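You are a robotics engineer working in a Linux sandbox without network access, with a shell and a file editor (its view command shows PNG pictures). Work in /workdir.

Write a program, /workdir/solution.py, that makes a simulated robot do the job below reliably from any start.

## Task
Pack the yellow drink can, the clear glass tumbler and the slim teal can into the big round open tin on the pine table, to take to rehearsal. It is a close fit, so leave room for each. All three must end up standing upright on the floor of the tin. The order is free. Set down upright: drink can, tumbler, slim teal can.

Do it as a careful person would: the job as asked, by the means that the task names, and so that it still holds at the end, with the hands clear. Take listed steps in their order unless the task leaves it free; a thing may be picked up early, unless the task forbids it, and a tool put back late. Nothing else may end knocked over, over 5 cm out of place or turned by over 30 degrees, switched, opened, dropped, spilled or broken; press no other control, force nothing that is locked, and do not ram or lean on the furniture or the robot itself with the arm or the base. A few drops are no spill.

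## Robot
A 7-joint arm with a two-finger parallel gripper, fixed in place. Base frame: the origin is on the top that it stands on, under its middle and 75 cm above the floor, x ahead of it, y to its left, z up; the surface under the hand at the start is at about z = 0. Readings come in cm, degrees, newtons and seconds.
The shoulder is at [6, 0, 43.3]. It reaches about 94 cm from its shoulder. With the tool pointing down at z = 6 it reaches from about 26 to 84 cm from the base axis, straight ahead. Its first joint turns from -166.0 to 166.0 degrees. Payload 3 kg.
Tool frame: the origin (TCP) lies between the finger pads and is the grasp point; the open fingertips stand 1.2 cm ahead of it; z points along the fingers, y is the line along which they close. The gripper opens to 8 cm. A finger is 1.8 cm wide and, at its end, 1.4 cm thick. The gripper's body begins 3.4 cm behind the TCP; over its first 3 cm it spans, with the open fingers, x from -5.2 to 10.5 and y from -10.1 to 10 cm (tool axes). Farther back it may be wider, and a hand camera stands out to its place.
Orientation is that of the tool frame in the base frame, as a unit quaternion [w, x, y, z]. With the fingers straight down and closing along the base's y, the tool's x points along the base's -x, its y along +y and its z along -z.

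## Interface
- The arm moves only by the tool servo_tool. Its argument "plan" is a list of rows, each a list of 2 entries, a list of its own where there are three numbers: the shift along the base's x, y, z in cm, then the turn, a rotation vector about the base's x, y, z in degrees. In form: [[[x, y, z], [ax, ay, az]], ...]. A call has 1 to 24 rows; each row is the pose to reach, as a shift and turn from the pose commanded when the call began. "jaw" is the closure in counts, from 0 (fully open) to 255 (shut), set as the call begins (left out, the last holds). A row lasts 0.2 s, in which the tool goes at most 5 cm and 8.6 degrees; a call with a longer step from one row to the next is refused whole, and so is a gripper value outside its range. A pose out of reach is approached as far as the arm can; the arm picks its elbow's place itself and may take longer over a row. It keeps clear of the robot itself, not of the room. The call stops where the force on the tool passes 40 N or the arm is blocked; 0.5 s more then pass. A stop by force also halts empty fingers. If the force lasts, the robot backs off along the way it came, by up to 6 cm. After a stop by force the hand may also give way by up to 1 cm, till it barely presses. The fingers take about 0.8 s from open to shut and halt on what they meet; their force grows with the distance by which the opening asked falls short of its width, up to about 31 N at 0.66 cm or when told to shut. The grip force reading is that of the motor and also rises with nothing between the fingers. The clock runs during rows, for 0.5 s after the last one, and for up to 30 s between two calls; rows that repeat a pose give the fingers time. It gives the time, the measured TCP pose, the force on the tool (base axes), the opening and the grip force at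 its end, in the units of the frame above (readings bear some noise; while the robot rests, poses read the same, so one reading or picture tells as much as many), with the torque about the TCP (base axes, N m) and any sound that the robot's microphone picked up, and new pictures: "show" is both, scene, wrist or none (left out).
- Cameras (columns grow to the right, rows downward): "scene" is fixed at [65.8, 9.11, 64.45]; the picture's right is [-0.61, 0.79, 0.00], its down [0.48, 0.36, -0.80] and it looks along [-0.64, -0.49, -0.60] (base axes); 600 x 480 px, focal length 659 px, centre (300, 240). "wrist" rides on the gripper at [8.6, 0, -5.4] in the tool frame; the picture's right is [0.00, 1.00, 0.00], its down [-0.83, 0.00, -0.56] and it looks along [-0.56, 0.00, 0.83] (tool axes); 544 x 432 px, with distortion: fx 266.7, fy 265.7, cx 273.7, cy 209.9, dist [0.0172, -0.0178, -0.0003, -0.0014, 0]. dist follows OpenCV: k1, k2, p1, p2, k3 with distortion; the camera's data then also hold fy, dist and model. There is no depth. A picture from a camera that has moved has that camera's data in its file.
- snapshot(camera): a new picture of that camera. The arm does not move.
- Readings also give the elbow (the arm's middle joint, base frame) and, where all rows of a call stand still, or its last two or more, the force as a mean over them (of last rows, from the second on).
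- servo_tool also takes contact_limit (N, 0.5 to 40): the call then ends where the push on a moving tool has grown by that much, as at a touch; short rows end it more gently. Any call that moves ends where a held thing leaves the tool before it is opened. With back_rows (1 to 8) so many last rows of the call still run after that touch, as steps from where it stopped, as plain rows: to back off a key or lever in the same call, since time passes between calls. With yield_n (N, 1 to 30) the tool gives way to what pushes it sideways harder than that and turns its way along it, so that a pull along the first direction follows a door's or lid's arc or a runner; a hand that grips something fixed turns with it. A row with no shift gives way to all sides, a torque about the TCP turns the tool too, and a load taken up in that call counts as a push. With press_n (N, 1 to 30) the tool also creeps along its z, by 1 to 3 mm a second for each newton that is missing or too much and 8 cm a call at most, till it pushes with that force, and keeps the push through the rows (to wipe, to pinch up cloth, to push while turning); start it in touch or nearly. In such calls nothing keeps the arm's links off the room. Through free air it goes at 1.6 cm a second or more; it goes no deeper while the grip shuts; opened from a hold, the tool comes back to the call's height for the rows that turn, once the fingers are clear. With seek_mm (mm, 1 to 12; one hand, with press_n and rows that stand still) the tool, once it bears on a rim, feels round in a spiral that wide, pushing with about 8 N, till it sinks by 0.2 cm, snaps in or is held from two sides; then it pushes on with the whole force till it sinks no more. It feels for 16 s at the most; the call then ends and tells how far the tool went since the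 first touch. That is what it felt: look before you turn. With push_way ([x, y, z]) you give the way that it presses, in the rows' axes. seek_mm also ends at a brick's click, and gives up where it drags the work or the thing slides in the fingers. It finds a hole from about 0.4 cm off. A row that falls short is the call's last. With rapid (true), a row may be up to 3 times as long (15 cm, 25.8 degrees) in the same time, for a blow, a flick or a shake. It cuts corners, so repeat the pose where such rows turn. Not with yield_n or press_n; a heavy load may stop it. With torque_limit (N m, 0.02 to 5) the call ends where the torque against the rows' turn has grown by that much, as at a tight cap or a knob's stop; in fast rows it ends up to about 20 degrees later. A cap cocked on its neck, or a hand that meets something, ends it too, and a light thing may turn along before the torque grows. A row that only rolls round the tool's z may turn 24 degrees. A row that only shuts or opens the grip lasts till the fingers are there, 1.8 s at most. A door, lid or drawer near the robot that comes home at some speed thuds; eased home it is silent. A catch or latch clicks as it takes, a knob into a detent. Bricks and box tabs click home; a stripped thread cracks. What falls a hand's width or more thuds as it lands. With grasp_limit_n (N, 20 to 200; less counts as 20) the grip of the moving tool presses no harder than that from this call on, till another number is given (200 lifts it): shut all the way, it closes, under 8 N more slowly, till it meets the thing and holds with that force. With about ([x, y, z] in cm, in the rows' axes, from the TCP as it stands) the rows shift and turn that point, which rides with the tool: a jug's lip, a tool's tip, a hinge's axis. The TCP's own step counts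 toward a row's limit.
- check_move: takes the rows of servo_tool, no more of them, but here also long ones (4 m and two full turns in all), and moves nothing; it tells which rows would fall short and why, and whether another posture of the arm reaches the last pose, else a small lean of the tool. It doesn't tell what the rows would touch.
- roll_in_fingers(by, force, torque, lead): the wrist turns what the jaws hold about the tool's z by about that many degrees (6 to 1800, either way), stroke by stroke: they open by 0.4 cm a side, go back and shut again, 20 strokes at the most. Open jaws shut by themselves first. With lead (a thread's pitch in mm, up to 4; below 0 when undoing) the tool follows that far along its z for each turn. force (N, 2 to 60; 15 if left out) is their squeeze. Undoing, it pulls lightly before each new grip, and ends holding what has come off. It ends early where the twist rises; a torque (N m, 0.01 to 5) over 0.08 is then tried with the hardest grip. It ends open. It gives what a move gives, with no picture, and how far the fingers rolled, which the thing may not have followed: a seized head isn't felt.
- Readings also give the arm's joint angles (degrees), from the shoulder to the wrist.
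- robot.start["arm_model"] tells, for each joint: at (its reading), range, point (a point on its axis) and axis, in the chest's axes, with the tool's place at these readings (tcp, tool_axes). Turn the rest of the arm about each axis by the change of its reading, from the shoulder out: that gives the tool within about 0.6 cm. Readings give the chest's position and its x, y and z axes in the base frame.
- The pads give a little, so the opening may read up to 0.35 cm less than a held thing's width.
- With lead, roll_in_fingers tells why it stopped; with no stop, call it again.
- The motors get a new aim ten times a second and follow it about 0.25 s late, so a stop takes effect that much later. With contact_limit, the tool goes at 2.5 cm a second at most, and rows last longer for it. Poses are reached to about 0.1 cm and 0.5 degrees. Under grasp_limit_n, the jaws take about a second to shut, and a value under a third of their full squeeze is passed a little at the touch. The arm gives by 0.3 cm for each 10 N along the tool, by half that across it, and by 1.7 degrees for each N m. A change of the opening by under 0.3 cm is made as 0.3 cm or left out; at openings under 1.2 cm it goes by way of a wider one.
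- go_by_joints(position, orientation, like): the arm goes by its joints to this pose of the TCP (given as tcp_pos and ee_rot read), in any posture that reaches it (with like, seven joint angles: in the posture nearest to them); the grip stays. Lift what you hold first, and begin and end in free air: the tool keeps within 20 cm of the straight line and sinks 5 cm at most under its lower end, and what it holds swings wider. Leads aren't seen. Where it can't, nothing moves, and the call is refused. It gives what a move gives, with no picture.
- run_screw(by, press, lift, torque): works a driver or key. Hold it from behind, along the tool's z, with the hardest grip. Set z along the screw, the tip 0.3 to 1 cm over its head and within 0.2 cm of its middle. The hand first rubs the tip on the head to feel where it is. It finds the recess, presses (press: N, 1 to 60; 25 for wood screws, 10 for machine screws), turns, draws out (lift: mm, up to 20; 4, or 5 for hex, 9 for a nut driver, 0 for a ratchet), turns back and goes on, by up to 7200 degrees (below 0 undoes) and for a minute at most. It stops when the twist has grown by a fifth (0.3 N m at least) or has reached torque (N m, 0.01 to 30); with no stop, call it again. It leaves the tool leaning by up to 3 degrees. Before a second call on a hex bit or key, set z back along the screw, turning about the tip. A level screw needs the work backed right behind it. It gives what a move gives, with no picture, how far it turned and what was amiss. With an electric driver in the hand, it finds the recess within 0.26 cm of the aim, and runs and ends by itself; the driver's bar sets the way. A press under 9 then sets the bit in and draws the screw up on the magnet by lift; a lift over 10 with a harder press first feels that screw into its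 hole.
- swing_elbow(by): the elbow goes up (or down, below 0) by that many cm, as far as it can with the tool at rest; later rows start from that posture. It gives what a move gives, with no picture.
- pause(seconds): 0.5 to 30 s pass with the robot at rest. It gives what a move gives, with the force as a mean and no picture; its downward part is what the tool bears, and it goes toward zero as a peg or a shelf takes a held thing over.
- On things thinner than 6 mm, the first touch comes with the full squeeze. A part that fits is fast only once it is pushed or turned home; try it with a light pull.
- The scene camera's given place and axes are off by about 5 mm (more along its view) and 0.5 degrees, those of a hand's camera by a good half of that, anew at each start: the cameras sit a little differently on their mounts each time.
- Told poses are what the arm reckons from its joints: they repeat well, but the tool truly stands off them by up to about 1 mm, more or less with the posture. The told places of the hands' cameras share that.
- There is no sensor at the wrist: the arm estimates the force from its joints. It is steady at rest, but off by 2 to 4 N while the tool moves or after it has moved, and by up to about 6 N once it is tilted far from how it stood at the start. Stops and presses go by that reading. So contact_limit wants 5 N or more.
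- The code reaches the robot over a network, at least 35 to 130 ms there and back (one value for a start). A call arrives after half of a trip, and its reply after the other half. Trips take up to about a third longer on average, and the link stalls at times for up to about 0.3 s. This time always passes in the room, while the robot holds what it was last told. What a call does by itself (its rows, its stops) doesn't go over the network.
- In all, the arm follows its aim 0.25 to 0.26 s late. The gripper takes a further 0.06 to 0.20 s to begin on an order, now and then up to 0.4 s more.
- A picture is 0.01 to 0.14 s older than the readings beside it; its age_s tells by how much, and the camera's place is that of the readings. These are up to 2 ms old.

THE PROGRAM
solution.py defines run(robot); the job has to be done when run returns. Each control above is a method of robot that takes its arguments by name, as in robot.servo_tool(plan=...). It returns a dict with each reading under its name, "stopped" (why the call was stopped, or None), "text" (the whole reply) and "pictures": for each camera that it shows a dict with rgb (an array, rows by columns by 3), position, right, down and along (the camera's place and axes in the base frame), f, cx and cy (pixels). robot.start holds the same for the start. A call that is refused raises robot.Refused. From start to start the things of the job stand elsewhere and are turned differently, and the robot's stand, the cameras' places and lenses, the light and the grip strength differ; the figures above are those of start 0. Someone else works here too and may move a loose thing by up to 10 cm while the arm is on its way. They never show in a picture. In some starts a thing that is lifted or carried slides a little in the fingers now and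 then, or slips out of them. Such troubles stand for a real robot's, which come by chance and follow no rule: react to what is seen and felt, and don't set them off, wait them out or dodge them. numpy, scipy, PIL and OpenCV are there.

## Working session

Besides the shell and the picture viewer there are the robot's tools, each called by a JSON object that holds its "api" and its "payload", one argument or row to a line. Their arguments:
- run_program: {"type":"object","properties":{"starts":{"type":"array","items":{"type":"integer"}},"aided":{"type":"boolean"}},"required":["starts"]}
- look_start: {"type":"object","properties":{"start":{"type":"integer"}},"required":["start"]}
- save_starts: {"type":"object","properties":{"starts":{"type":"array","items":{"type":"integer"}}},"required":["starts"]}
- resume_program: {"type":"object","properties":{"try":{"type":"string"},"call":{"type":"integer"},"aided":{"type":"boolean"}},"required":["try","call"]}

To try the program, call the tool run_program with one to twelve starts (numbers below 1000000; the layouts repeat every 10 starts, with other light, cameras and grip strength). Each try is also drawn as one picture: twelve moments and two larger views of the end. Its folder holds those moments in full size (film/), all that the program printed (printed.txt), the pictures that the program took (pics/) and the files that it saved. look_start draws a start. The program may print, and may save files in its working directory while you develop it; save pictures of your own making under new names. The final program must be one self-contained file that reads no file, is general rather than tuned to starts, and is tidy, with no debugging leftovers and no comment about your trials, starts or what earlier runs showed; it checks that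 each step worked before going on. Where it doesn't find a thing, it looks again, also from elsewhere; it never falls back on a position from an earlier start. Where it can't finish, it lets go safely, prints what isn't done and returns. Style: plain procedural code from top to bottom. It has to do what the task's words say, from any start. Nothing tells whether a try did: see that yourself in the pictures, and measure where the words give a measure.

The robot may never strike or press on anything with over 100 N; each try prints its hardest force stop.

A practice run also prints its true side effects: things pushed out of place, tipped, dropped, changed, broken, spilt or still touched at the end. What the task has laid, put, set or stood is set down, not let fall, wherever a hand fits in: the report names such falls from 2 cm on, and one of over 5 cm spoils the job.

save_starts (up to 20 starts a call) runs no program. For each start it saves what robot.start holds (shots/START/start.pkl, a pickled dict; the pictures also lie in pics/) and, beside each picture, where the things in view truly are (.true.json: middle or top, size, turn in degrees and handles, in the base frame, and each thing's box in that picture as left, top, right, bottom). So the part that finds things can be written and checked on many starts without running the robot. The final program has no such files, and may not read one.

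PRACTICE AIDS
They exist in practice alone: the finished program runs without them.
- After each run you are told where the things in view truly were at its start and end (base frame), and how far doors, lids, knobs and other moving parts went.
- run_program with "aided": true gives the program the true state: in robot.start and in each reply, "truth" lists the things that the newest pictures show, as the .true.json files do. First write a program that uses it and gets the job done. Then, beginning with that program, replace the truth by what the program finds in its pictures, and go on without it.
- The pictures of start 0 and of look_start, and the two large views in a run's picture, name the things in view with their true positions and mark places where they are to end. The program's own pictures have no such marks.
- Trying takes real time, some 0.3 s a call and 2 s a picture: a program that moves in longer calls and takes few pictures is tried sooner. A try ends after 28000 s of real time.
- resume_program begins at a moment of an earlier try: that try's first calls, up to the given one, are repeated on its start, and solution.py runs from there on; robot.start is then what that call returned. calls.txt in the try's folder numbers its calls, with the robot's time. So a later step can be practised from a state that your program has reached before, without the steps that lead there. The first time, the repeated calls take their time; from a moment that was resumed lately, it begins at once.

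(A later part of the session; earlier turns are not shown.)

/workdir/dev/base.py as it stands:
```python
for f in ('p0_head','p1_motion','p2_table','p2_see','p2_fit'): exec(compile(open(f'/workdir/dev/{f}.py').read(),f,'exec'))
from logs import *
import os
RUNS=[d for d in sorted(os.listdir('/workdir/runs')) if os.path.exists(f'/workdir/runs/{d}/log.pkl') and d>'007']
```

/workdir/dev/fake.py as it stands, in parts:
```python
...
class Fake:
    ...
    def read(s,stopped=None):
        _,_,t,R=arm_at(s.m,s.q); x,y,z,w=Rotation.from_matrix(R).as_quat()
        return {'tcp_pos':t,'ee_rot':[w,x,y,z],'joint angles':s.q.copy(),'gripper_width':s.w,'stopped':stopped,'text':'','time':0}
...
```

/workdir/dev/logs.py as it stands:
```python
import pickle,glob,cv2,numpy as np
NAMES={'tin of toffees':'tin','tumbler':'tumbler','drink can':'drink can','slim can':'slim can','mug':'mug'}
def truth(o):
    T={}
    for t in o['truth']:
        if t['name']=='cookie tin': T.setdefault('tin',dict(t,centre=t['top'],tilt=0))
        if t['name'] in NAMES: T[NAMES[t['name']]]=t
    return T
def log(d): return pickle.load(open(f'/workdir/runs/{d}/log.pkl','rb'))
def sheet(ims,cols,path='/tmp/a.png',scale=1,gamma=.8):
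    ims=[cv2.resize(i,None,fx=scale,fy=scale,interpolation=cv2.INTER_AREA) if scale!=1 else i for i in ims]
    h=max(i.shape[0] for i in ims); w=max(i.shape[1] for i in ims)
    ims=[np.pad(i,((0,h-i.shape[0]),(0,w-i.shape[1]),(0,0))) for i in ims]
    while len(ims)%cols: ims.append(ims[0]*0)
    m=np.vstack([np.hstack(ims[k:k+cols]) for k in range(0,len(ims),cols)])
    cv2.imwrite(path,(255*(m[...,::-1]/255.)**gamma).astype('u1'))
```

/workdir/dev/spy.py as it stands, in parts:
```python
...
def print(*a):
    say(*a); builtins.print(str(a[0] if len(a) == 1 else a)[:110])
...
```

```bash
cd /workdir/runs && cat 010_start7/notes.txt 010_start11/notes.txt | cut -c1-260
```

```text
survey [] call 13 t 17.8 cpu 1.7 [45.2, 28.8, 34.0, -35.0, 29.6, -0.2] w 7.99 [42.0, 4.0, -14.0, 128.0, 30.0, 66.0, 46.0]
   places {'tin': [45.8, 28.1], 'drink can': [21.5, 32.6], 'slim can': [64.0, 43.1], 'tumbler': [40.4, 50.1], 'mug': [87.7, 48.4]} [] [ 0.2  -0.05 -0.32  0.03  0.06 -0.02] {}
pick_up ['tumbler'] call 20 t 31.3 cpu 0.1 [36.7, 51.1, 7.6, 75.5, 0.2, 3.6] w 0.34 [60.0, 44.0, -0.0, 113.0, -8.0, 22.0, -9.0]
carry [] call 22 t 36.0 cpu 0.0 [46.6, 31.1, 17.7, 53.5, 0.2, 3.7] w 0.31 [44.0, 21.0, -6.0, 135.0, -4.0, 23.0, -11.0]
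    26 servo_tool pack/set_down 44.5 [46.67, 31.09, 8.05] [-1.7, 0.6, -0.6] 0.34 stopped in row 11: the force on the tool changed by as much as was asked; the commanded po  
    27 servo_tool pack/set_down 45.7 [46.69, 31.11, 8.05] [-2.0, 0.3, -1.1] 0.34 stopped in row 3: the force on the tool changed by as much as was asked; the commanded pos  
set_down [] call 29 t 48.8 cpu 0.0 [46.6, 31.1, 22.0, 53.1, 0.2, 3.4] w 2.42 [44.0, 14.0, -6.0, 136.0, -4.0, 29.0, -11.0]
pick_up ['drink can'] call 36 t 59.5 cpu 0.1 [21.3, 32.6, 9.2, 84.9, -0.3, -0.2] w 6.5 [62.0, 25.0, -1.0, 158.0, -14.0, -3.0, -9.0]
    38 servo_tool pack/carry 61.4 [24.06, 32.16, 14.23] [-1.9, 0.0, -1.0] 0.26 stopped in row 5: the held thing left the tool; the commanded pose is now the measured one  
carry [] call 38 t 61.4 cpu 0.0 [24.1, 32.2, 14.2, 71.4, -0.3, -0.1] w 0.26 [54.0, 14.0, 4.0, 160.0, -8.0, 6.0, -5.0]
Trying again: stopped in row 5: the held thing left the tool; the commanded pose is now the measured one
free_hand [] call 40 t 65.1 cpu 0.0 [24.0, 32.2, 26.0, 71.4, -0.3, -0.1] w 7.97 [51.0, -12.0, 11.0, 162.0, 5.0, 30.0, -14.0]
survey [] call 53 t 82.4 cpu 1.6 [45.0, 28.8, 33.9, -34.8, 29.7, -0.3] w 7.97 [34.0, 4.0, -6.0, 128.0, 29.0, 66.0, 46.0]
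   places {'tin': [45.8, 28.1], 'drink can': [21.4, 32.7], 'slim can': [64.0, 43.1], 'tumbler': [49.6, 28.9], 'mug': [87.6, 48.3]} ['tumbler'] [ 0.18 -0.06 -0.37  0.05  0.09  0.03] {}
pick_up ['drink can'] call 60 t 96.1 cpu 0.1 [21.3, 32.7, 9.1, 84.7, 0.2, 0.2] w 6.53 [63.0, 25.0, -2.0, 157.0, -19.0, -2.0, -5.0]
carry [] call 62 t 100.5 cpu 0.0 [41.4, 29.3, 21.2, -14.9, 0.1, 0.4] w 6.53 [50.0, 10.0, -10.0, 145.0, 3.0, 26.0, 52.0]
    66 servo_tool pack/set_down 109.8 [41.5, 29.37, 9.5] [-1.9, -0.4, -4.4] 6.53 stopped in row 12: the force on the tool changed by as much as was asked; the commanded po  
    67 servo_tool pack/set_down 111.0 [41.49, 29.3, 9.51] [-1.7, -0.5, -4.0] 6.53 stopped in row 3: the force on the tool changed by as much as was asked; the commanded pos  
set_down [] call 69 t 114.3 cpu 0.0 [41.4, 29.3, 23.6, -15.3, 0.4, 0.2] w 7.99 [49.0, 6.0, -9.0, 145.0, 2.0, 30.0, 53.0]
pick_up ['slim can'] call 76 t 124.3 cpu 0.1 [64.2, 43.2, 11.0, 56.6, -0.0, -0.3] w 5.26 [34.0, 57.0, 4.0, 79.0, -4.0, 44.0, -18.0]
carry [] call 78 t 129.0 cpu 0.0 [44.6, 23.2, 25.4, 81.0, 0.1, -0.6] w 5.26 [23.0, 2.0, 8.0, 147.0, 0.0, 32.0, -50.0]
    82 servo_tool pack/set_down 139.1 [44.64, 23.15, 11.42] [-1.5, 0.3, -0.8] 5.26 stopped in row 11: the force on the tool changed by as much as was asked; the commanded po  
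    83 servo_tool pack/set_down 140.2 [44.65, 23.15, 11.43] [-1.5, 0.4, -0.8] 5.26 stopped in row 2: the force on the tool changed by as much as was asked; the commanded pos  
set_down [] call 85 t 143.5 cpu 0.0 [44.7, 23.2, 25.4, 81.0, 0.0, -0.5] w 7.06 [21.0, 2.0, 10.0, 146.0, -0.0, 32.0, -50.0]
survey [] call 99 t 162.0 cpu 1.6 [45.1, 28.8, 34.0, -35.3, 30.0, 0.4] w 7.99 [20.0, 4.0, 8.0, 127.0, 28.0, 66.0, 47.0]
   places {'tin': [45.8, 28.0], 'drink can': [41.2, 29.4], 'slim can': [44.6, 23.4], 'mug': [87.6, 48.3], 'tumbler': [49.7, 28.9]} ['tumbler', 'drink can', 'slim can'] [ 0.14 -0.1  -0.46 -0.04  0.15 -0.2 ] {}
    4 go_by_joints survey/straighten_arm 9.0 [33.24, 18.29, 34.02] [-0.4, -1.5, 1.2] 8.0   [33.7, -8.7, 3.1, 141.1, -4.7, 82.3, -7.3]
survey [] call 14 t 22.8 cpu 1.9 [45.7, 28.4, 34.0, -33.9, 29.8, 0.1] w 8.0 [31.0, 5.0, -4.0, 126.0, 28.0, 67.0, 45.0]
   places {'tin': [43.1, 22.1], 'drink can': [53.8, 38.2], 'slim can': [76.4, 43.7], 'tumbler': [41.2, 49.2], 'mug': [92.0, 52.3]} [] [ 0.17  0.17 -0.21 -0.08  0.17 -0.24] {}
pick_up ['tumbler'] call 18 t 31.5 cpu 0.1 [37.6, 50.3, 13.6, 74.4, 0.2, 3.5] w 4.0 [50.0, 36.0, 8.0, 116.0, -17.0, 28.0, -3.0]
Trying again: the tumbler is no longer where it was
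free_hand [] call 20 t 34.9 cpu 0.0 [37.5, 50.3, 26.0, 74.4, 0.2, 3.5] w 5.51 [46.0, 21.0, 12.0, 118.0, -12.0, 41.0, -8.0]
survey [] call 33 t 52.4 cpu 1.8 [45.6, 28.4, 34.0, -34.1, 30.0, -0.2] w 8.0 [32.0, 5.0, -5.0, 127.0, 29.0, 67.0, 45.0]
   places {'tin': [43.2, 22.1], 'drink can': [53.8, 38.1], 'slim can': [76.4, 43.6], 'tumbler': [36.4, 43.6], 'mug': [92.1, 52.3]} [] [ 0.16  0.14 -0.19 -0.17  0.14 -0.27] {}
pick_up ['tumbler'] call 40 t 66.0 cpu 0.1 [32.8, 44.6, 7.6, 75.0, 0.1, 3.4] w 0.46 [54.0, 37.0, 3.0, 128.0, -21.0, 14.0, 2.0]
carry [] call 42 t 70.9 cpu 0.0 [43.1, 21.9, 17.7, 46.2, 0.2, 3.7] w 0.46 [32.0, 12.0, -2.0, 150.0, -11.0, 17.0, -6.0]
    46 servo_tool pack/set_down 79.3 [42.99, 21.89, 7.99] [2.0, 0.8, -4.2] 0.46 stopped in row 11: the force on the tool changed by as much as was asked; the commanded po  
    47 servo_tool pack/set_down 80.4 [43.0, 21.86, 7.98] [1.7, 0.6, -4.2] 0.46 stopped in row 3: the force on the tool changed by as much as was asked; the commanded pos  
set_down [] call 49 t 83.7 cpu 0.0 [43.0, 21.8, 22.0, 45.8, 0.4, 3.2] w 2.46 [29.0, 4.0, 2.0, 151.0, -8.0, 24.0, -8.0]
pick_up ['drink can'] call 56 t 93.5 cpu 0.1 [53.8, 38.2, 9.1, 58.8, -0.1, 0.2] w 6.5 [33.0, 44.0, 6.0, 110.0, -9.0, 27.0, -14.0]
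carry [] call 58 t 97.8 cpu 0.0 [38.9, 23.6, 21.2, -19.5, -0.2, -0.2] w 6.5 [39.0, 3.0, -3.0, 156.0, 0.0, 22.0, 55.0]
    62 servo_tool pack/set_down 107.0 [38.85, 23.68, 9.53] [1.9, -1.0, -5.0] 6.5 stopped in row 11: the force on the tool changed by as much as was asked; the commanded po  
    63 servo_tool pack/set_down 108.2 [38.85, 23.68, 9.53] [1.3, -1.7, -5.1] 6.5 stopped in row 3: the force on the tool changed by as much as was asked; the commanded pos  
set_down [] call 65 t 111.8 cpu 0.0 [38.8, 23.7, 23.6, -19.1, -0.3, 0.2] w 8.0 [40.0, -2.0, -4.0, 156.0, -1.0, 26.0, 56.0]
pick_up ['slim can'] call 73 t 127.1 cpu 0.1 [76.3, 43.7, 11.2, 192.1, 27.9, -0.3] w 5.25 [24.0, 71.0, 12.0, 62.0, -44.0, 26.0, -131.0]
carry [] call 76 t 133.2 cpu 0.0 [45.2, 26.8, 25.6, 54.6, 27.8, -0.3] w 5.25 [43.0, 17.0, -6.0, 121.0, -6.0, 68.0, -14.0]
    80 servo_tool pack/set_down 143.3 [45.27, 26.75, 11.65] [-0.1, -1.3, -4.0] 5.25 stopped in row 11: the force on the tool changed by as much as was asked; the commanded po  
    81 servo_tool pack/set_down 144.6 [45.24, 26.85, 11.64] [-0.3, -0.6, -3.8] 5.25 stopped in row 3: the force on the tool changed by as much as was asked; the commanded pos  
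set_down [] call 83 t 147.7 cpu 0.0 [45.2, 26.8, 25.7, 54.3, 27.9, -0.3] w 6.96 [43.0, 17.0, -6.0, 121.0, -6.0, 69.0, -14.0]
survey [] call 97 t 165.3 cpu 1.7 [45.6, 28.5, 34.0, -34.1, 30.0, -0.4] w 7.95 [40.0, 5.0, -14.0, 127.0, 30.0, 67.0, 45.0]
   places {'tin': [43.2, 22.2], 'drink can': [38.9, 23.8], 'slim can': [45.7, 26.9], 'tumbler': [45.8, 19.3], 'mug': [92.1, 52.3]} ['tumbler', 'drink can', 'slim can'] [ 0.15  0.33 -0.08 -0.06  0.19  0.07] {}
```

View /workdir/runs/010_start7/film.png

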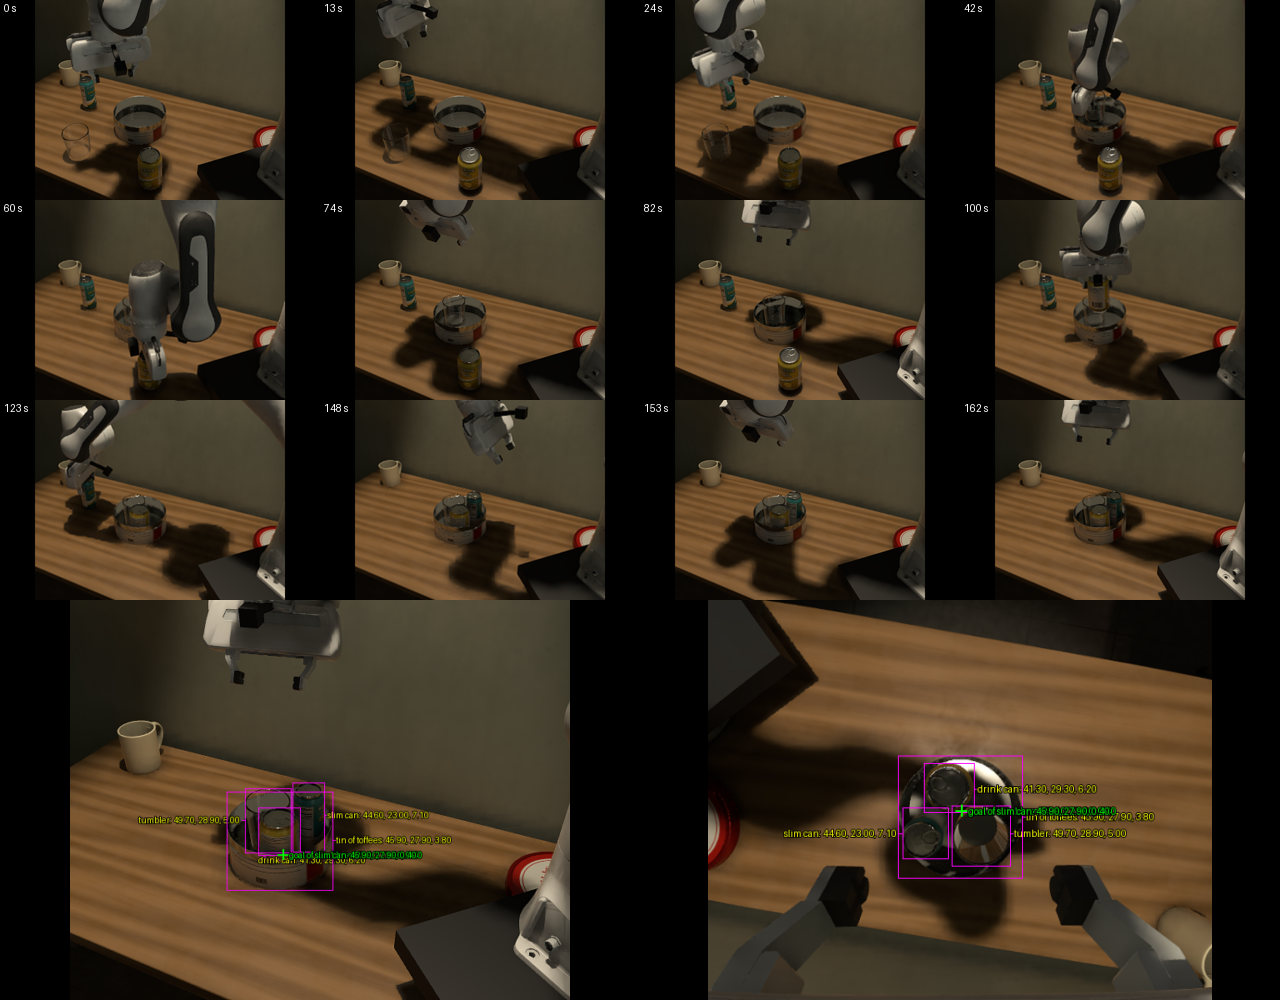

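{"api": "run_program", "payload": {
  "starts": [30,31,32,33,34,35,36,37,38,39,40,58],
  "aided": true
}}

```text
start 30: the program ran to its end; ended at 167 s after 94 calls; force stops 0; side effects: none; picture: runs/011_start30/film.png
truly, at the start (base frame, cm): drink can middle [13.9, -17.2, 5.8], turned -47.0 degrees; cookie tin top [6.4, -34.9, 0.4], turned 161.0 degrees; tumbler middle [37.5, -33.4, 4.6], turned -43.0 degrees; slim can middle [28.2, -49.4, 6.7], turned 50.0 degrees; tin of toffees middle [6.4, -34.9, 3.8], turned 161.0 degrees; mug middle [30.1, -70.8, 4.8], turned -135.0 degrees
truly, at the end (base frame, cm): drink can middle [10.5, -36.6, 6.2], turned 10.0 degrees; cookie tin top [6.4, -34.9, 0.4], turned 161.0 degrees; tumbler middle [3.7, -32.1, 5.0], turned -157.0 degrees; slim can middle [4.4, -39.6, 7.1], turned -22.0 degrees; mug middle [30.1, -70.8, 4.8], turned -135.0 degrees; tin of toffees middle [6.4, -34.9, 3.8], turned 161.0 degrees
Trying again: the tumbler is no longer where it was

start 31: the program ran to its end; ended at 138 s after 78 calls; force stops 0; side effects: none; picture: runs/011_start31/film.png
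truly, at the start (base frame, cm): drink can middle [53.7, 38.2, 5.8], turned -130.0 degrees; cookie tin top [43.1, 22.2, 0.4], turned 143.0 degrees; tumbler middle [41.2, 49.3, 4.6], turned 47.0 degrees; slim can middle [76.2, 43.7, 6.7], turned 47.0 degrees; tin of toffees middle [43.1, 22.2, 3.8], turned 143.0 degrees
truly, at the end (base frame, cm): drink can middle [38.6, 23.9, 6.2], turned 152.0 degrees; cookie tin top [43.1, 22.2, 0.4], turned 143.0 degrees; tumbler middle [45.5, 19.4, 5.0], turned 20.0 degrees; slim can middle [45.0, 27.1, 7.1], turned -100.0 degrees; tin of toffees middle [43.1, 22.2, 3.8], turned 143.0 degrees

start 32: the program ran to its end; ended at 168 s after 100 calls; force stops 0; side effects: none; picture: runs/011_start32/film.png
truly, at the start (base frame, cm): drink can middle [41.2, 35.4, 5.8], turned -68.0 degrees; cookie tin top [52.4, 8.3, 0.4], turned -14.0 degrees; tumbler middle [33.7, 20.2, 4.6], turned -143.0 degrees; slim can middle [75.0, 44.7, 6.7], turned -138.0 degrees; tin of toffees middle [52.4, 8.3, 3.8], turned -14.0 degrees
truly, at the end (base frame, cm): drink can middle [48.1, 6.6, 6.2], turned -126.0 degrees; tumbler middle [56.3, 7.7, 5.0], turned 95.0 degrees; slim can middle [50.9, 13.3, 7.1], turned 125.0 degrees; tin of toffees middle [52.4, 8.3, 3.8], turned -14.0 degrees
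Trying again: stopped in row 8: the held thing left the tool; the commanded pose is now the measured one

start 33: the program ran to its end; ended at 313 s after 206 calls; force stops 0; side effects: soda can tipped; soda can was dropped, not set down; drink can was let fall 12 cm into its place; picture: runs/011_start33/film.png
truly, at the start (base frame, cm): drink can middle [22.1, 8.1, 5.8], turned 31.0 degrees; cookie tin top [56.1, 11.0, 0.4], turned 25.0 degrees; tumbler middle [31.2, 20.4, 4.6], turned 45.0 degrees; slim can middle [39.4, 27.6, 6.7], turned 47.0 degrees; tin of toffees middle [56.1, 11.0, 3.8], turned 25.0 degrees; mug middle [86.5, 33.8, 4.8], turned -45.0 degrees
truly, at the end (base frame, cm): drink can middle [47.4, 1.3, 3.3], turned -145.0 degrees; cookie tin top [56.1, 11.0, 0.4], turned 25.0 degrees; tumbler middle [59.8, 10.5, 5.0], turned -73.0 degrees; slim can middle [39.4, 27.6, 6.7], turned 47.0 degrees; tin of toffees middle [56.1, 11.0, 3.8], turned 25.0 degrees
Trying again: stopped in row 9: the held thing left the tool; the commanded pose is now the measured one
Trying again: the drink can is no longer where it was
Trying again: the drink can is no longer where it was
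Trying again: the drink can is no longer where it was
Trying again: the drink can is no longer where it was
('Not found:', 'drink can')

start 34: the program ran to its end; ended at 165 s after 95 calls; force stops 0; side effects: none; picture: runs/011_start34/film.png
truly, at the start (base frame, cm): drink can middle [46.9, 54.0, 5.8], turned -17.0 degrees; cookie tin top [57.1, 30.9, 0.4], turned -165.0 degrees; tumbler middle [55.6, 60.1, 4.6], turned -138.0 degrees; slim can middle [70.4, 45.0, 6.7], turned -41.0 degrees; tin of toffees middle [57.1, 30.9, 3.8], turned -165.0 degrees
truly, at the end (base frame, cm): drink can middle [52.5, 29.3, 6.2], turned -71.0 degrees; tumbler middle [60.8, 30.4, 5.0], turned 68.0 degrees; slim can middle [55.5, 35.9, 7.1], turned 5.0 degrees; tin of toffees middle [57.1, 30.9, 3.8], turned -165.0 degrees
Trying again: the drink can is no longer where it was

start 35: the program ran to its end; ended at 136 s after 76 calls; force stops 0; side effects: none; picture: runs/011_start35/film.png
truly, at the start (base frame, cm): drink can middle [25.1, 35.4, 5.8], turned -34.0 degrees; cookie tin top [36.1, 7.7, 0.4], turned 98.0 degrees; tumbler middle [47.9, 54.8, 4.6], turned -132.0 degrees; slim can middle [70.4, 56.1, 6.7], turned -45.0 degrees; tin of toffees middle [36.1, 7.7, 3.8], turned 98.0 degrees
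truly, at the end (base frame, cm): drink can middle [35.1, 11.9, 6.2], turned -13.0 degrees; tumbler middle [38.7, 5.0, 5.0], turned 126.0 degrees; slim can middle [31.0, 6.1, 7.1], turned 138.0 degrees; tin of toffees middle [36.1, 7.7, 3.8], turned 98.0 degrees

start 36: the program ran to its end; ended at 146 s after 94 calls; force stops 0; side effects: none; picture: runs/011_start36/film.png
truly, at the start (base frame, cm): drink can middle [32.9, 29.6, 5.8], turned -45.0 degrees; cookie tin top [48.9, 20.2, 0.4], turned -133.0 degrees; tumbler middle [45.0, 49.3, 4.6], turned -45.0 degrees; slim can middle [80.2, 43.4, 6.7], turned 59.0 degrees; tin of toffees middle [48.9, 20.2, 3.8], turned -133.0 degrees
truly, at the end (base frame, cm): drink can middle [45.4, 23.2, 6.2], turned 27.0 degrees; tumbler middle [50.4, 16.7, 5.0], turned -76.0 degrees; slim can middle [80.2, 43.4, 6.7], turned 59.0 degrees; tin of toffees middle [48.9, 20.2, 3.8], turned -133.0 degrees
Trying again: the slim can is no longer where it was
('Not found:', 'slim can')

start 37: the program ran to its end; ended at 160 s after 94 calls; force stops 0; side effects: none; picture: runs/011_start37/film.png
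truly, at the start (base frame, cm): drink can middle [21.3, 32.5, 5.8], turned -140.0 degrees; cookie tin top [45.9, 27.9, 0.4], turned 113.0 degrees; tumbler middle [40.4, 50.1, 4.6], turned 126.0 degrees; slim can middle [64.2, 43.0, 6.7], turned -45.0 degrees; tin of toffees middle [45.9, 27.9, 3.8], turned 113.0 degrees
truly, at the end (base frame, cm): drink can middle [43.4, 31.5, 6.2], turned -105.0 degrees; tumbler middle [49.0, 25.8, 5.0], turned 106.0 degrees; slim can middle [41.3, 24.7, 7.1], turned -61.0 degrees; tin of toffees middle [45.9, 27.9, 3.8], turned 113.0 degrees
Trying again: the tumbler is no longer where it was

start 38: the program ran to its end; ended at 133 s after 76 calls; force stops 0; side effects: none; picture: runs/011_start38/film.png
truly, at the start (base frame, cm): drink can middle [41.7, 50.3, 5.8], turned -162.0 degrees; cookie tin top [42.5, 13.9, 0.4], turned 73.0 degrees; tumbler middle [48.0, 35.6, 4.6], turned 126.0 degrees; slim can middle [55.1, 28.6, 6.7], turned -45.0 degrees; tin of toffees middle [42.5, 13.9, 3.8], turned 73.0 degrees
truly, at the end (base frame, cm): drink can middle [44.7, 17.8, 6.2], turned -176.0 degrees; tumbler middle [39.1, 12.0, 5.0], turned 36.0 degrees; slim can middle [46.6, 11.0, 7.1], turned -135.0 degrees; tin of toffees middle [42.5, 13.9, 3.8], turned 74.0 degrees

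start 39: the program ran to its end; ended at 159 s after 95 calls; force stops 0; side effects: none; picture: runs/011_start39/film.png
truly, at the start (base frame, cm): drink can middle [5.4, -16.5, 5.8], turned -27.0 degrees; cookie tin top [11.9, -39.2, 0.4], turned -25.0 degrees; tumbler middle [31.7, -31.9, 4.6], turned 140.0 degrees; slim can middle [41.3, -41.0, 6.7], turned -130.0 degrees
truly, at the end (base frame, cm): drink can middle [15.4, -36.2, 6.2], turned 98.0 degrees; cookie tin top [11.9, -39.2, 0.4], turned -25.0 degrees; tumbler middle [8.1, -39.9, 5.0], turned 98.0 degrees; slim can middle [14.9, -43.2, 7.1], turned -158.0 degrees; tin of toffees middle [11.9, -39.2, 3.8], turned -25.0 degrees; mug middle [34.9, -75.7, 4.8], turned -135.0 degrees
Trying again: the tumbler is no longer where it was

start 40: the program ran to its end; ended at 135 s after 77 calls; force stops 0; side effects: none; picture: runs/011_start40/film.png
truly, at the start (base frame, cm): drink can middle [13.9, -17.2, 5.8], turned -47.0 degrees; cookie tin top [6.4, -34.9, 0.4], turned 161.0 degrees; tumbler middle [37.5, -33.4, 4.6], turned -43.0 degrees; slim can middle [28.1, -49.4, 6.7], turned 50.0 degrees
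truly, at the end (base frame, cm): drink can middle [10.8, -34.5, 6.2], turned 26.0 degrees; cookie tin top [6.4, -34.9, 0.4], turned 161.0 degrees; tumbler middle [2.7, -33.1, 5.0], turned -152.0 degrees; slim can middle [6.2, -39.9, 7.1], turned -3.0 degrees; mug middle [30.1, -70.8, 4.8], turned -135.0 degrees; tin of toffees middle [6.4, -34.9, 3.8], turned 161.0 degrees

start 58: the program ran to its end; ended at 160 s after 96 calls; force stops 0; side effects: none; picture: runs/011_start58/film.png
truly, at the start (base frame, cm): drink can middle [41.7, 50.3, 5.8], turned -162.0 degrees; cookie tin top [42.5, 13.9, 0.4], turned 73.0 degrees; tumbler middle [48.0, 35.6, 4.6], turned 126.0 degrees; slim can middle [55.1, 28.6, 6.7], turned -45.0 degrees; lid middle [19.8, -12.7, 0.9], turned -45.0 degrees; tin of toffees middle [42.5, 13.9, 3.8], turned 73.0 degrees
truly, at the end (base frame, cm): drink can middle [44.7, 17.7, 6.2], turned -175.0 degrees; tumbler middle [39.0, 12.1, 5.0], turned 35.0 degrees; slim can middle [46.5, 11.0, 7.1], turned -135.0 degrees; tin of toffees middle [42.5, 13.9, 3.8], turned 73.0 degrees
Trying again: the drink can is no longer where it was
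```

```bash
df -h /workdir /tmp; du -sh /workdir/runs/010_start7
```

```text
Filesystem      Size  Used Avail Use% Mounted on
/dev/vda        252G  2.7G   79G   4% /
/dev/vda        252G  2.7G   79G   4% /
40M	/workdir/runs/010_start7
```

```bash
cd /workdir/runs && head -22 011_start33/notes.txt | cut -c1-230; echo; tail -9 011_start36/notes.txt | cut -c1-230; grep -h "left the tool" 011_start32/notes.txt | cut -c1-200; cd ../dev; python3 -c "
exec(open('base.py').read())
L=log('011_start33'); P=[(t,o) for t,o in L if o.get('pictures')]
print([(k,t,o.get('call')) for k,(t,o) in enumerate(P)][:22])
L2=log('011_start36'); P2=[(t,o) for t,o in L2 if o.get('pictures')]
h=[o for t,o in P2 if 'pick_up' in t][-1]
ims=[o['pictures']['wrist']['rgb'] for t,o in P[9:13]]+[P[12][1]['pictures']['scene']['rgb']]+[h['pictures']['wrist']['rgb']]
sheet(ims,3,scale=.9)"
```

```text
survey [] call 13 t 18.0 cpu 1.7 [47.9, 25.7, 34.0, -36.2, 29.8, 0.1] w 8.0 [24.0, 6.0, -1.0, 125.0, 28.0, 68.0, 44.0]
   places {'tin': [56.0, 11.0], 'drink can': [21.9, 8.1], 'slim can': [39.5, 27.5], 'tumbler': [31.2, 20.3], 'mug': [86.0, 35.5]} [] [ 0.18 -0.18 -0.01  0.07 -0.05  0.23] {}
pick_up ['tumbler'] call 19 t 30.7 cpu 0.1 [34.4, 18.4, 7.6, 58.9, 0.1, -3.6] w 0.48 [25.0, 27.0, 10.0, 159.0, 16.0, -4.0, -42.0]
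carry [] call 22 t 37.9 cpu 0.0 [56.6, 8.5, 17.7, -58.9, 0.4, -3.7] w 0.48 [22.0, 21.0, -11.0, 136.0, 16.0, 21.0, 56.0]
    26 servo_tool pack/set_down 46.5 [56.58, 8.59, 8.03] [-0.1, 0.2, 1.0] 0.48 stopped in row 12: the force on the tool changed by as much as was asked; the commanded po  
    27 servo_tool pack/set_down 47.8 [56.6, 8.59, 8.03] [-0.3, 0.0, -0.2] 0.48 stopped in row 3: the force on the tool changed by as much as was asked; the commanded pos  
set_down [] call 29 t 51.0 cpu 0.0 [56.6, 8.5, 22.0, -59.2, -0.2, -3.6] w 2.37 [26.0, 15.0, -16.0, 137.0, 11.0, 26.0, 60.0]
pick_up ['drink can'] call 37 t 64.7 cpu 0.1 [22.1, 8.1, 10.2, 27.4, 46.0, -0.6] w 6.53 [24.0, 22.0, 2.0, 159.0, -2.0, 45.0, 1.0]
    40 servo_tool pack/carry 70.8 [44.03, 9.07, 20.37] [-0.2, 0.7, 0.1] 2.56 stopped in row 9: the held thing left the tool; the commanded pose is now the measured one  
carry [] call 40 t 70.8 cpu 0.5 [44.0, 9.1, 20.4, 130.6, 46.0, -0.8] w 2.56 [24.0, 6.0, 1.0, 155.0, -85.0, 45.0, -28.0]
Trying again: stopped in row 9: the held thing left the tool; the commanded pose is now the measured one
free_hand [] call 42 t 74.0 cpu 0.0 [44.0, 9.0, 26.0, 130.9, 46.0, -1.0] w 8.0 [24.0, -5.0, 2.0, 158.0, -76.0, 46.0, -40.0]
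survey [] call 70 t 114.5 cpu 4.7 [44.8, 23.3, 44.0, 44.8, 25.1, 0.2] w 8.0 [26.0, -1.0, 7.0, 116.0, -5.0, 90.0, -10.0]
   places {'tin': [55.9, 11.0], 'drink can': [39.4, 27.7], 'mug': [85.9, 35.3], 'tumbler': [59.8, 10.5]} ['tumbler'] [ 0.26 -0.3   0.16 -0.13 -0.17  0.08] {}
pick_up ['drink can'] call 74 t 121.8 cpu 0.1 [39.4, 27.6, 15.2, 59.5, -0.1, -0.4] w 8.0 [34.0, 17.0, 5.0, 149.0, -5.0, 14.0, -17.0]
Trying again: the drink can is no longer where it was
free_hand [] call 76 t 124.7 cpu 0.0 [39.3, 27.7, 26.0, 59.5, -0.1, -0.4] w 8.0 [31.0, -2.0, 8.0, 150.0, 1.0, 32.0, -21.0]
survey [] call 104 t 163.9 cpu 4.8 [44.8, 23.4, 44.0, 45.3, 25.1, -0.1] w 8.0 [27.0, -1.0, 6.0, 116.0, -5.0, 90.0, -11.0]
   places {'tin': [55.9, 11.0], 'drink can': [39.4, 27.6], 'mug': [86.1, 35.2], 'tumbler': [59.8, 10.5]} ['tumbler'] [ 0.2  -0.26  0.13 -0.08 -0.05  0.11] {}
pick_up ['drink can'] call 108 t 171.4 cpu 0.1 [39.4, 27.6, 15.1, 59.5, 0.3, -0.0] w 8.0 [34.0, 17.0, 5.0, 149.0, -6.0, 14.0, -16.0]
Trying again: the drink can is no longer where it was
free_hand [] call 110 t 174.4 cpu 0.0 [39.4, 27.6, 26.0, 59.5, 0.1, -0.1] w 8.0 [31.0, -2.0, 8.0, 150.0, 0.0, 32.0, -20.0]

    56 servo_tool pack/set_down 92.5 [45.52, 23.17, 9.56] [0.1, -0.9, -2.7] 6.55 stopped in row 11: the force on the tool changed by as much as was asked; the commanded po  
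    57 servo_tool pack/set_down 93.7 [45.42, 23.21, 9.51] [1.0, -1.3, -3.1] 6.55 stopped in row 3: the force on the tool changed by as much as was asked; the commanded pos  
set_down [] call 59 t 96.8 cpu 0.0 [45.4, 23.2, 23.5, 140.4, -0.1, 0.3] w 7.96 [11.0, 6.0, 19.0, 146.0, -4.0, 28.0, -107.0]
pick_up ['slim can'] call 64 t 102.2 cpu 0.1 [78.5, 43.3, 17.3, 180.6, 28.1, -0.2] w 7.96 [27.0, 67.0, 9.0, 58.0, -38.0, 36.0, -124.0]
Trying again: the slim can is no longer where it was
free_hand [] call 66 t 105.0 cpu 0.0 [78.4, 43.3, 26.0, 180.6, 28.1, -0.2] w 7.96 [26.0, 58.0, 11.0, 63.0, -36.0, 40.0, -127.0]
survey [] call 94 t 145.8 cpu 4.4 [40.9, 27.4, 44.0, 45.5, 25.2, -0.0] w 7.96 [40.0, -3.0, -1.0, 118.0, -3.0, 90.0, -5.0]
   places {'tin': [48.9, 20.3], 'drink can': [45.4, 23.3], 'tumbler': [50.4, 16.7], 'mug': [89.2, 50.9]} ['tumbler', 'drink can'] [-0.17  0.07 -0.46  0.03 -0.22 -0.11] {}
Not found: slim can
    37 servo_tool pack/carry 62.3 [43.14, 27.86, 15.56] [-1.9, 1.0, -0.3] 0.99 stopped in row 8: the held thing left the tool; the commanded pose is now the measured one  
Trying again: stopped in row 8: the held thing left the tool; the commanded pose is now the measured one
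[(0, 'start', None), (1, 'survey/look', 4), (2, 'survey/look', 7), (3, 'survey/look', 10), (4, 'survey/look', 13), (5, 'pack/pick_up/look', 17), (6, 'pack/look', 23), (7, 'pack/look', 30), (8, 'pack/pick_up/look', 35), (9, 'survey/look', 46), (10, 'survey/look', 49), (11, 'survey/look', 52), (12, 'survey/look', 55), (13, 'survey/look', 58), (14, 'survey/look', 61), (15, 'survey/look', 64), (16, 'survey/look', 67), (17, 'survey/look', 70), (18, 'pack/pick_up/look', 74), (19, 'survey/look', 80), (20, 'survey/look', 83), (21, 'survey/look', 86)]
```

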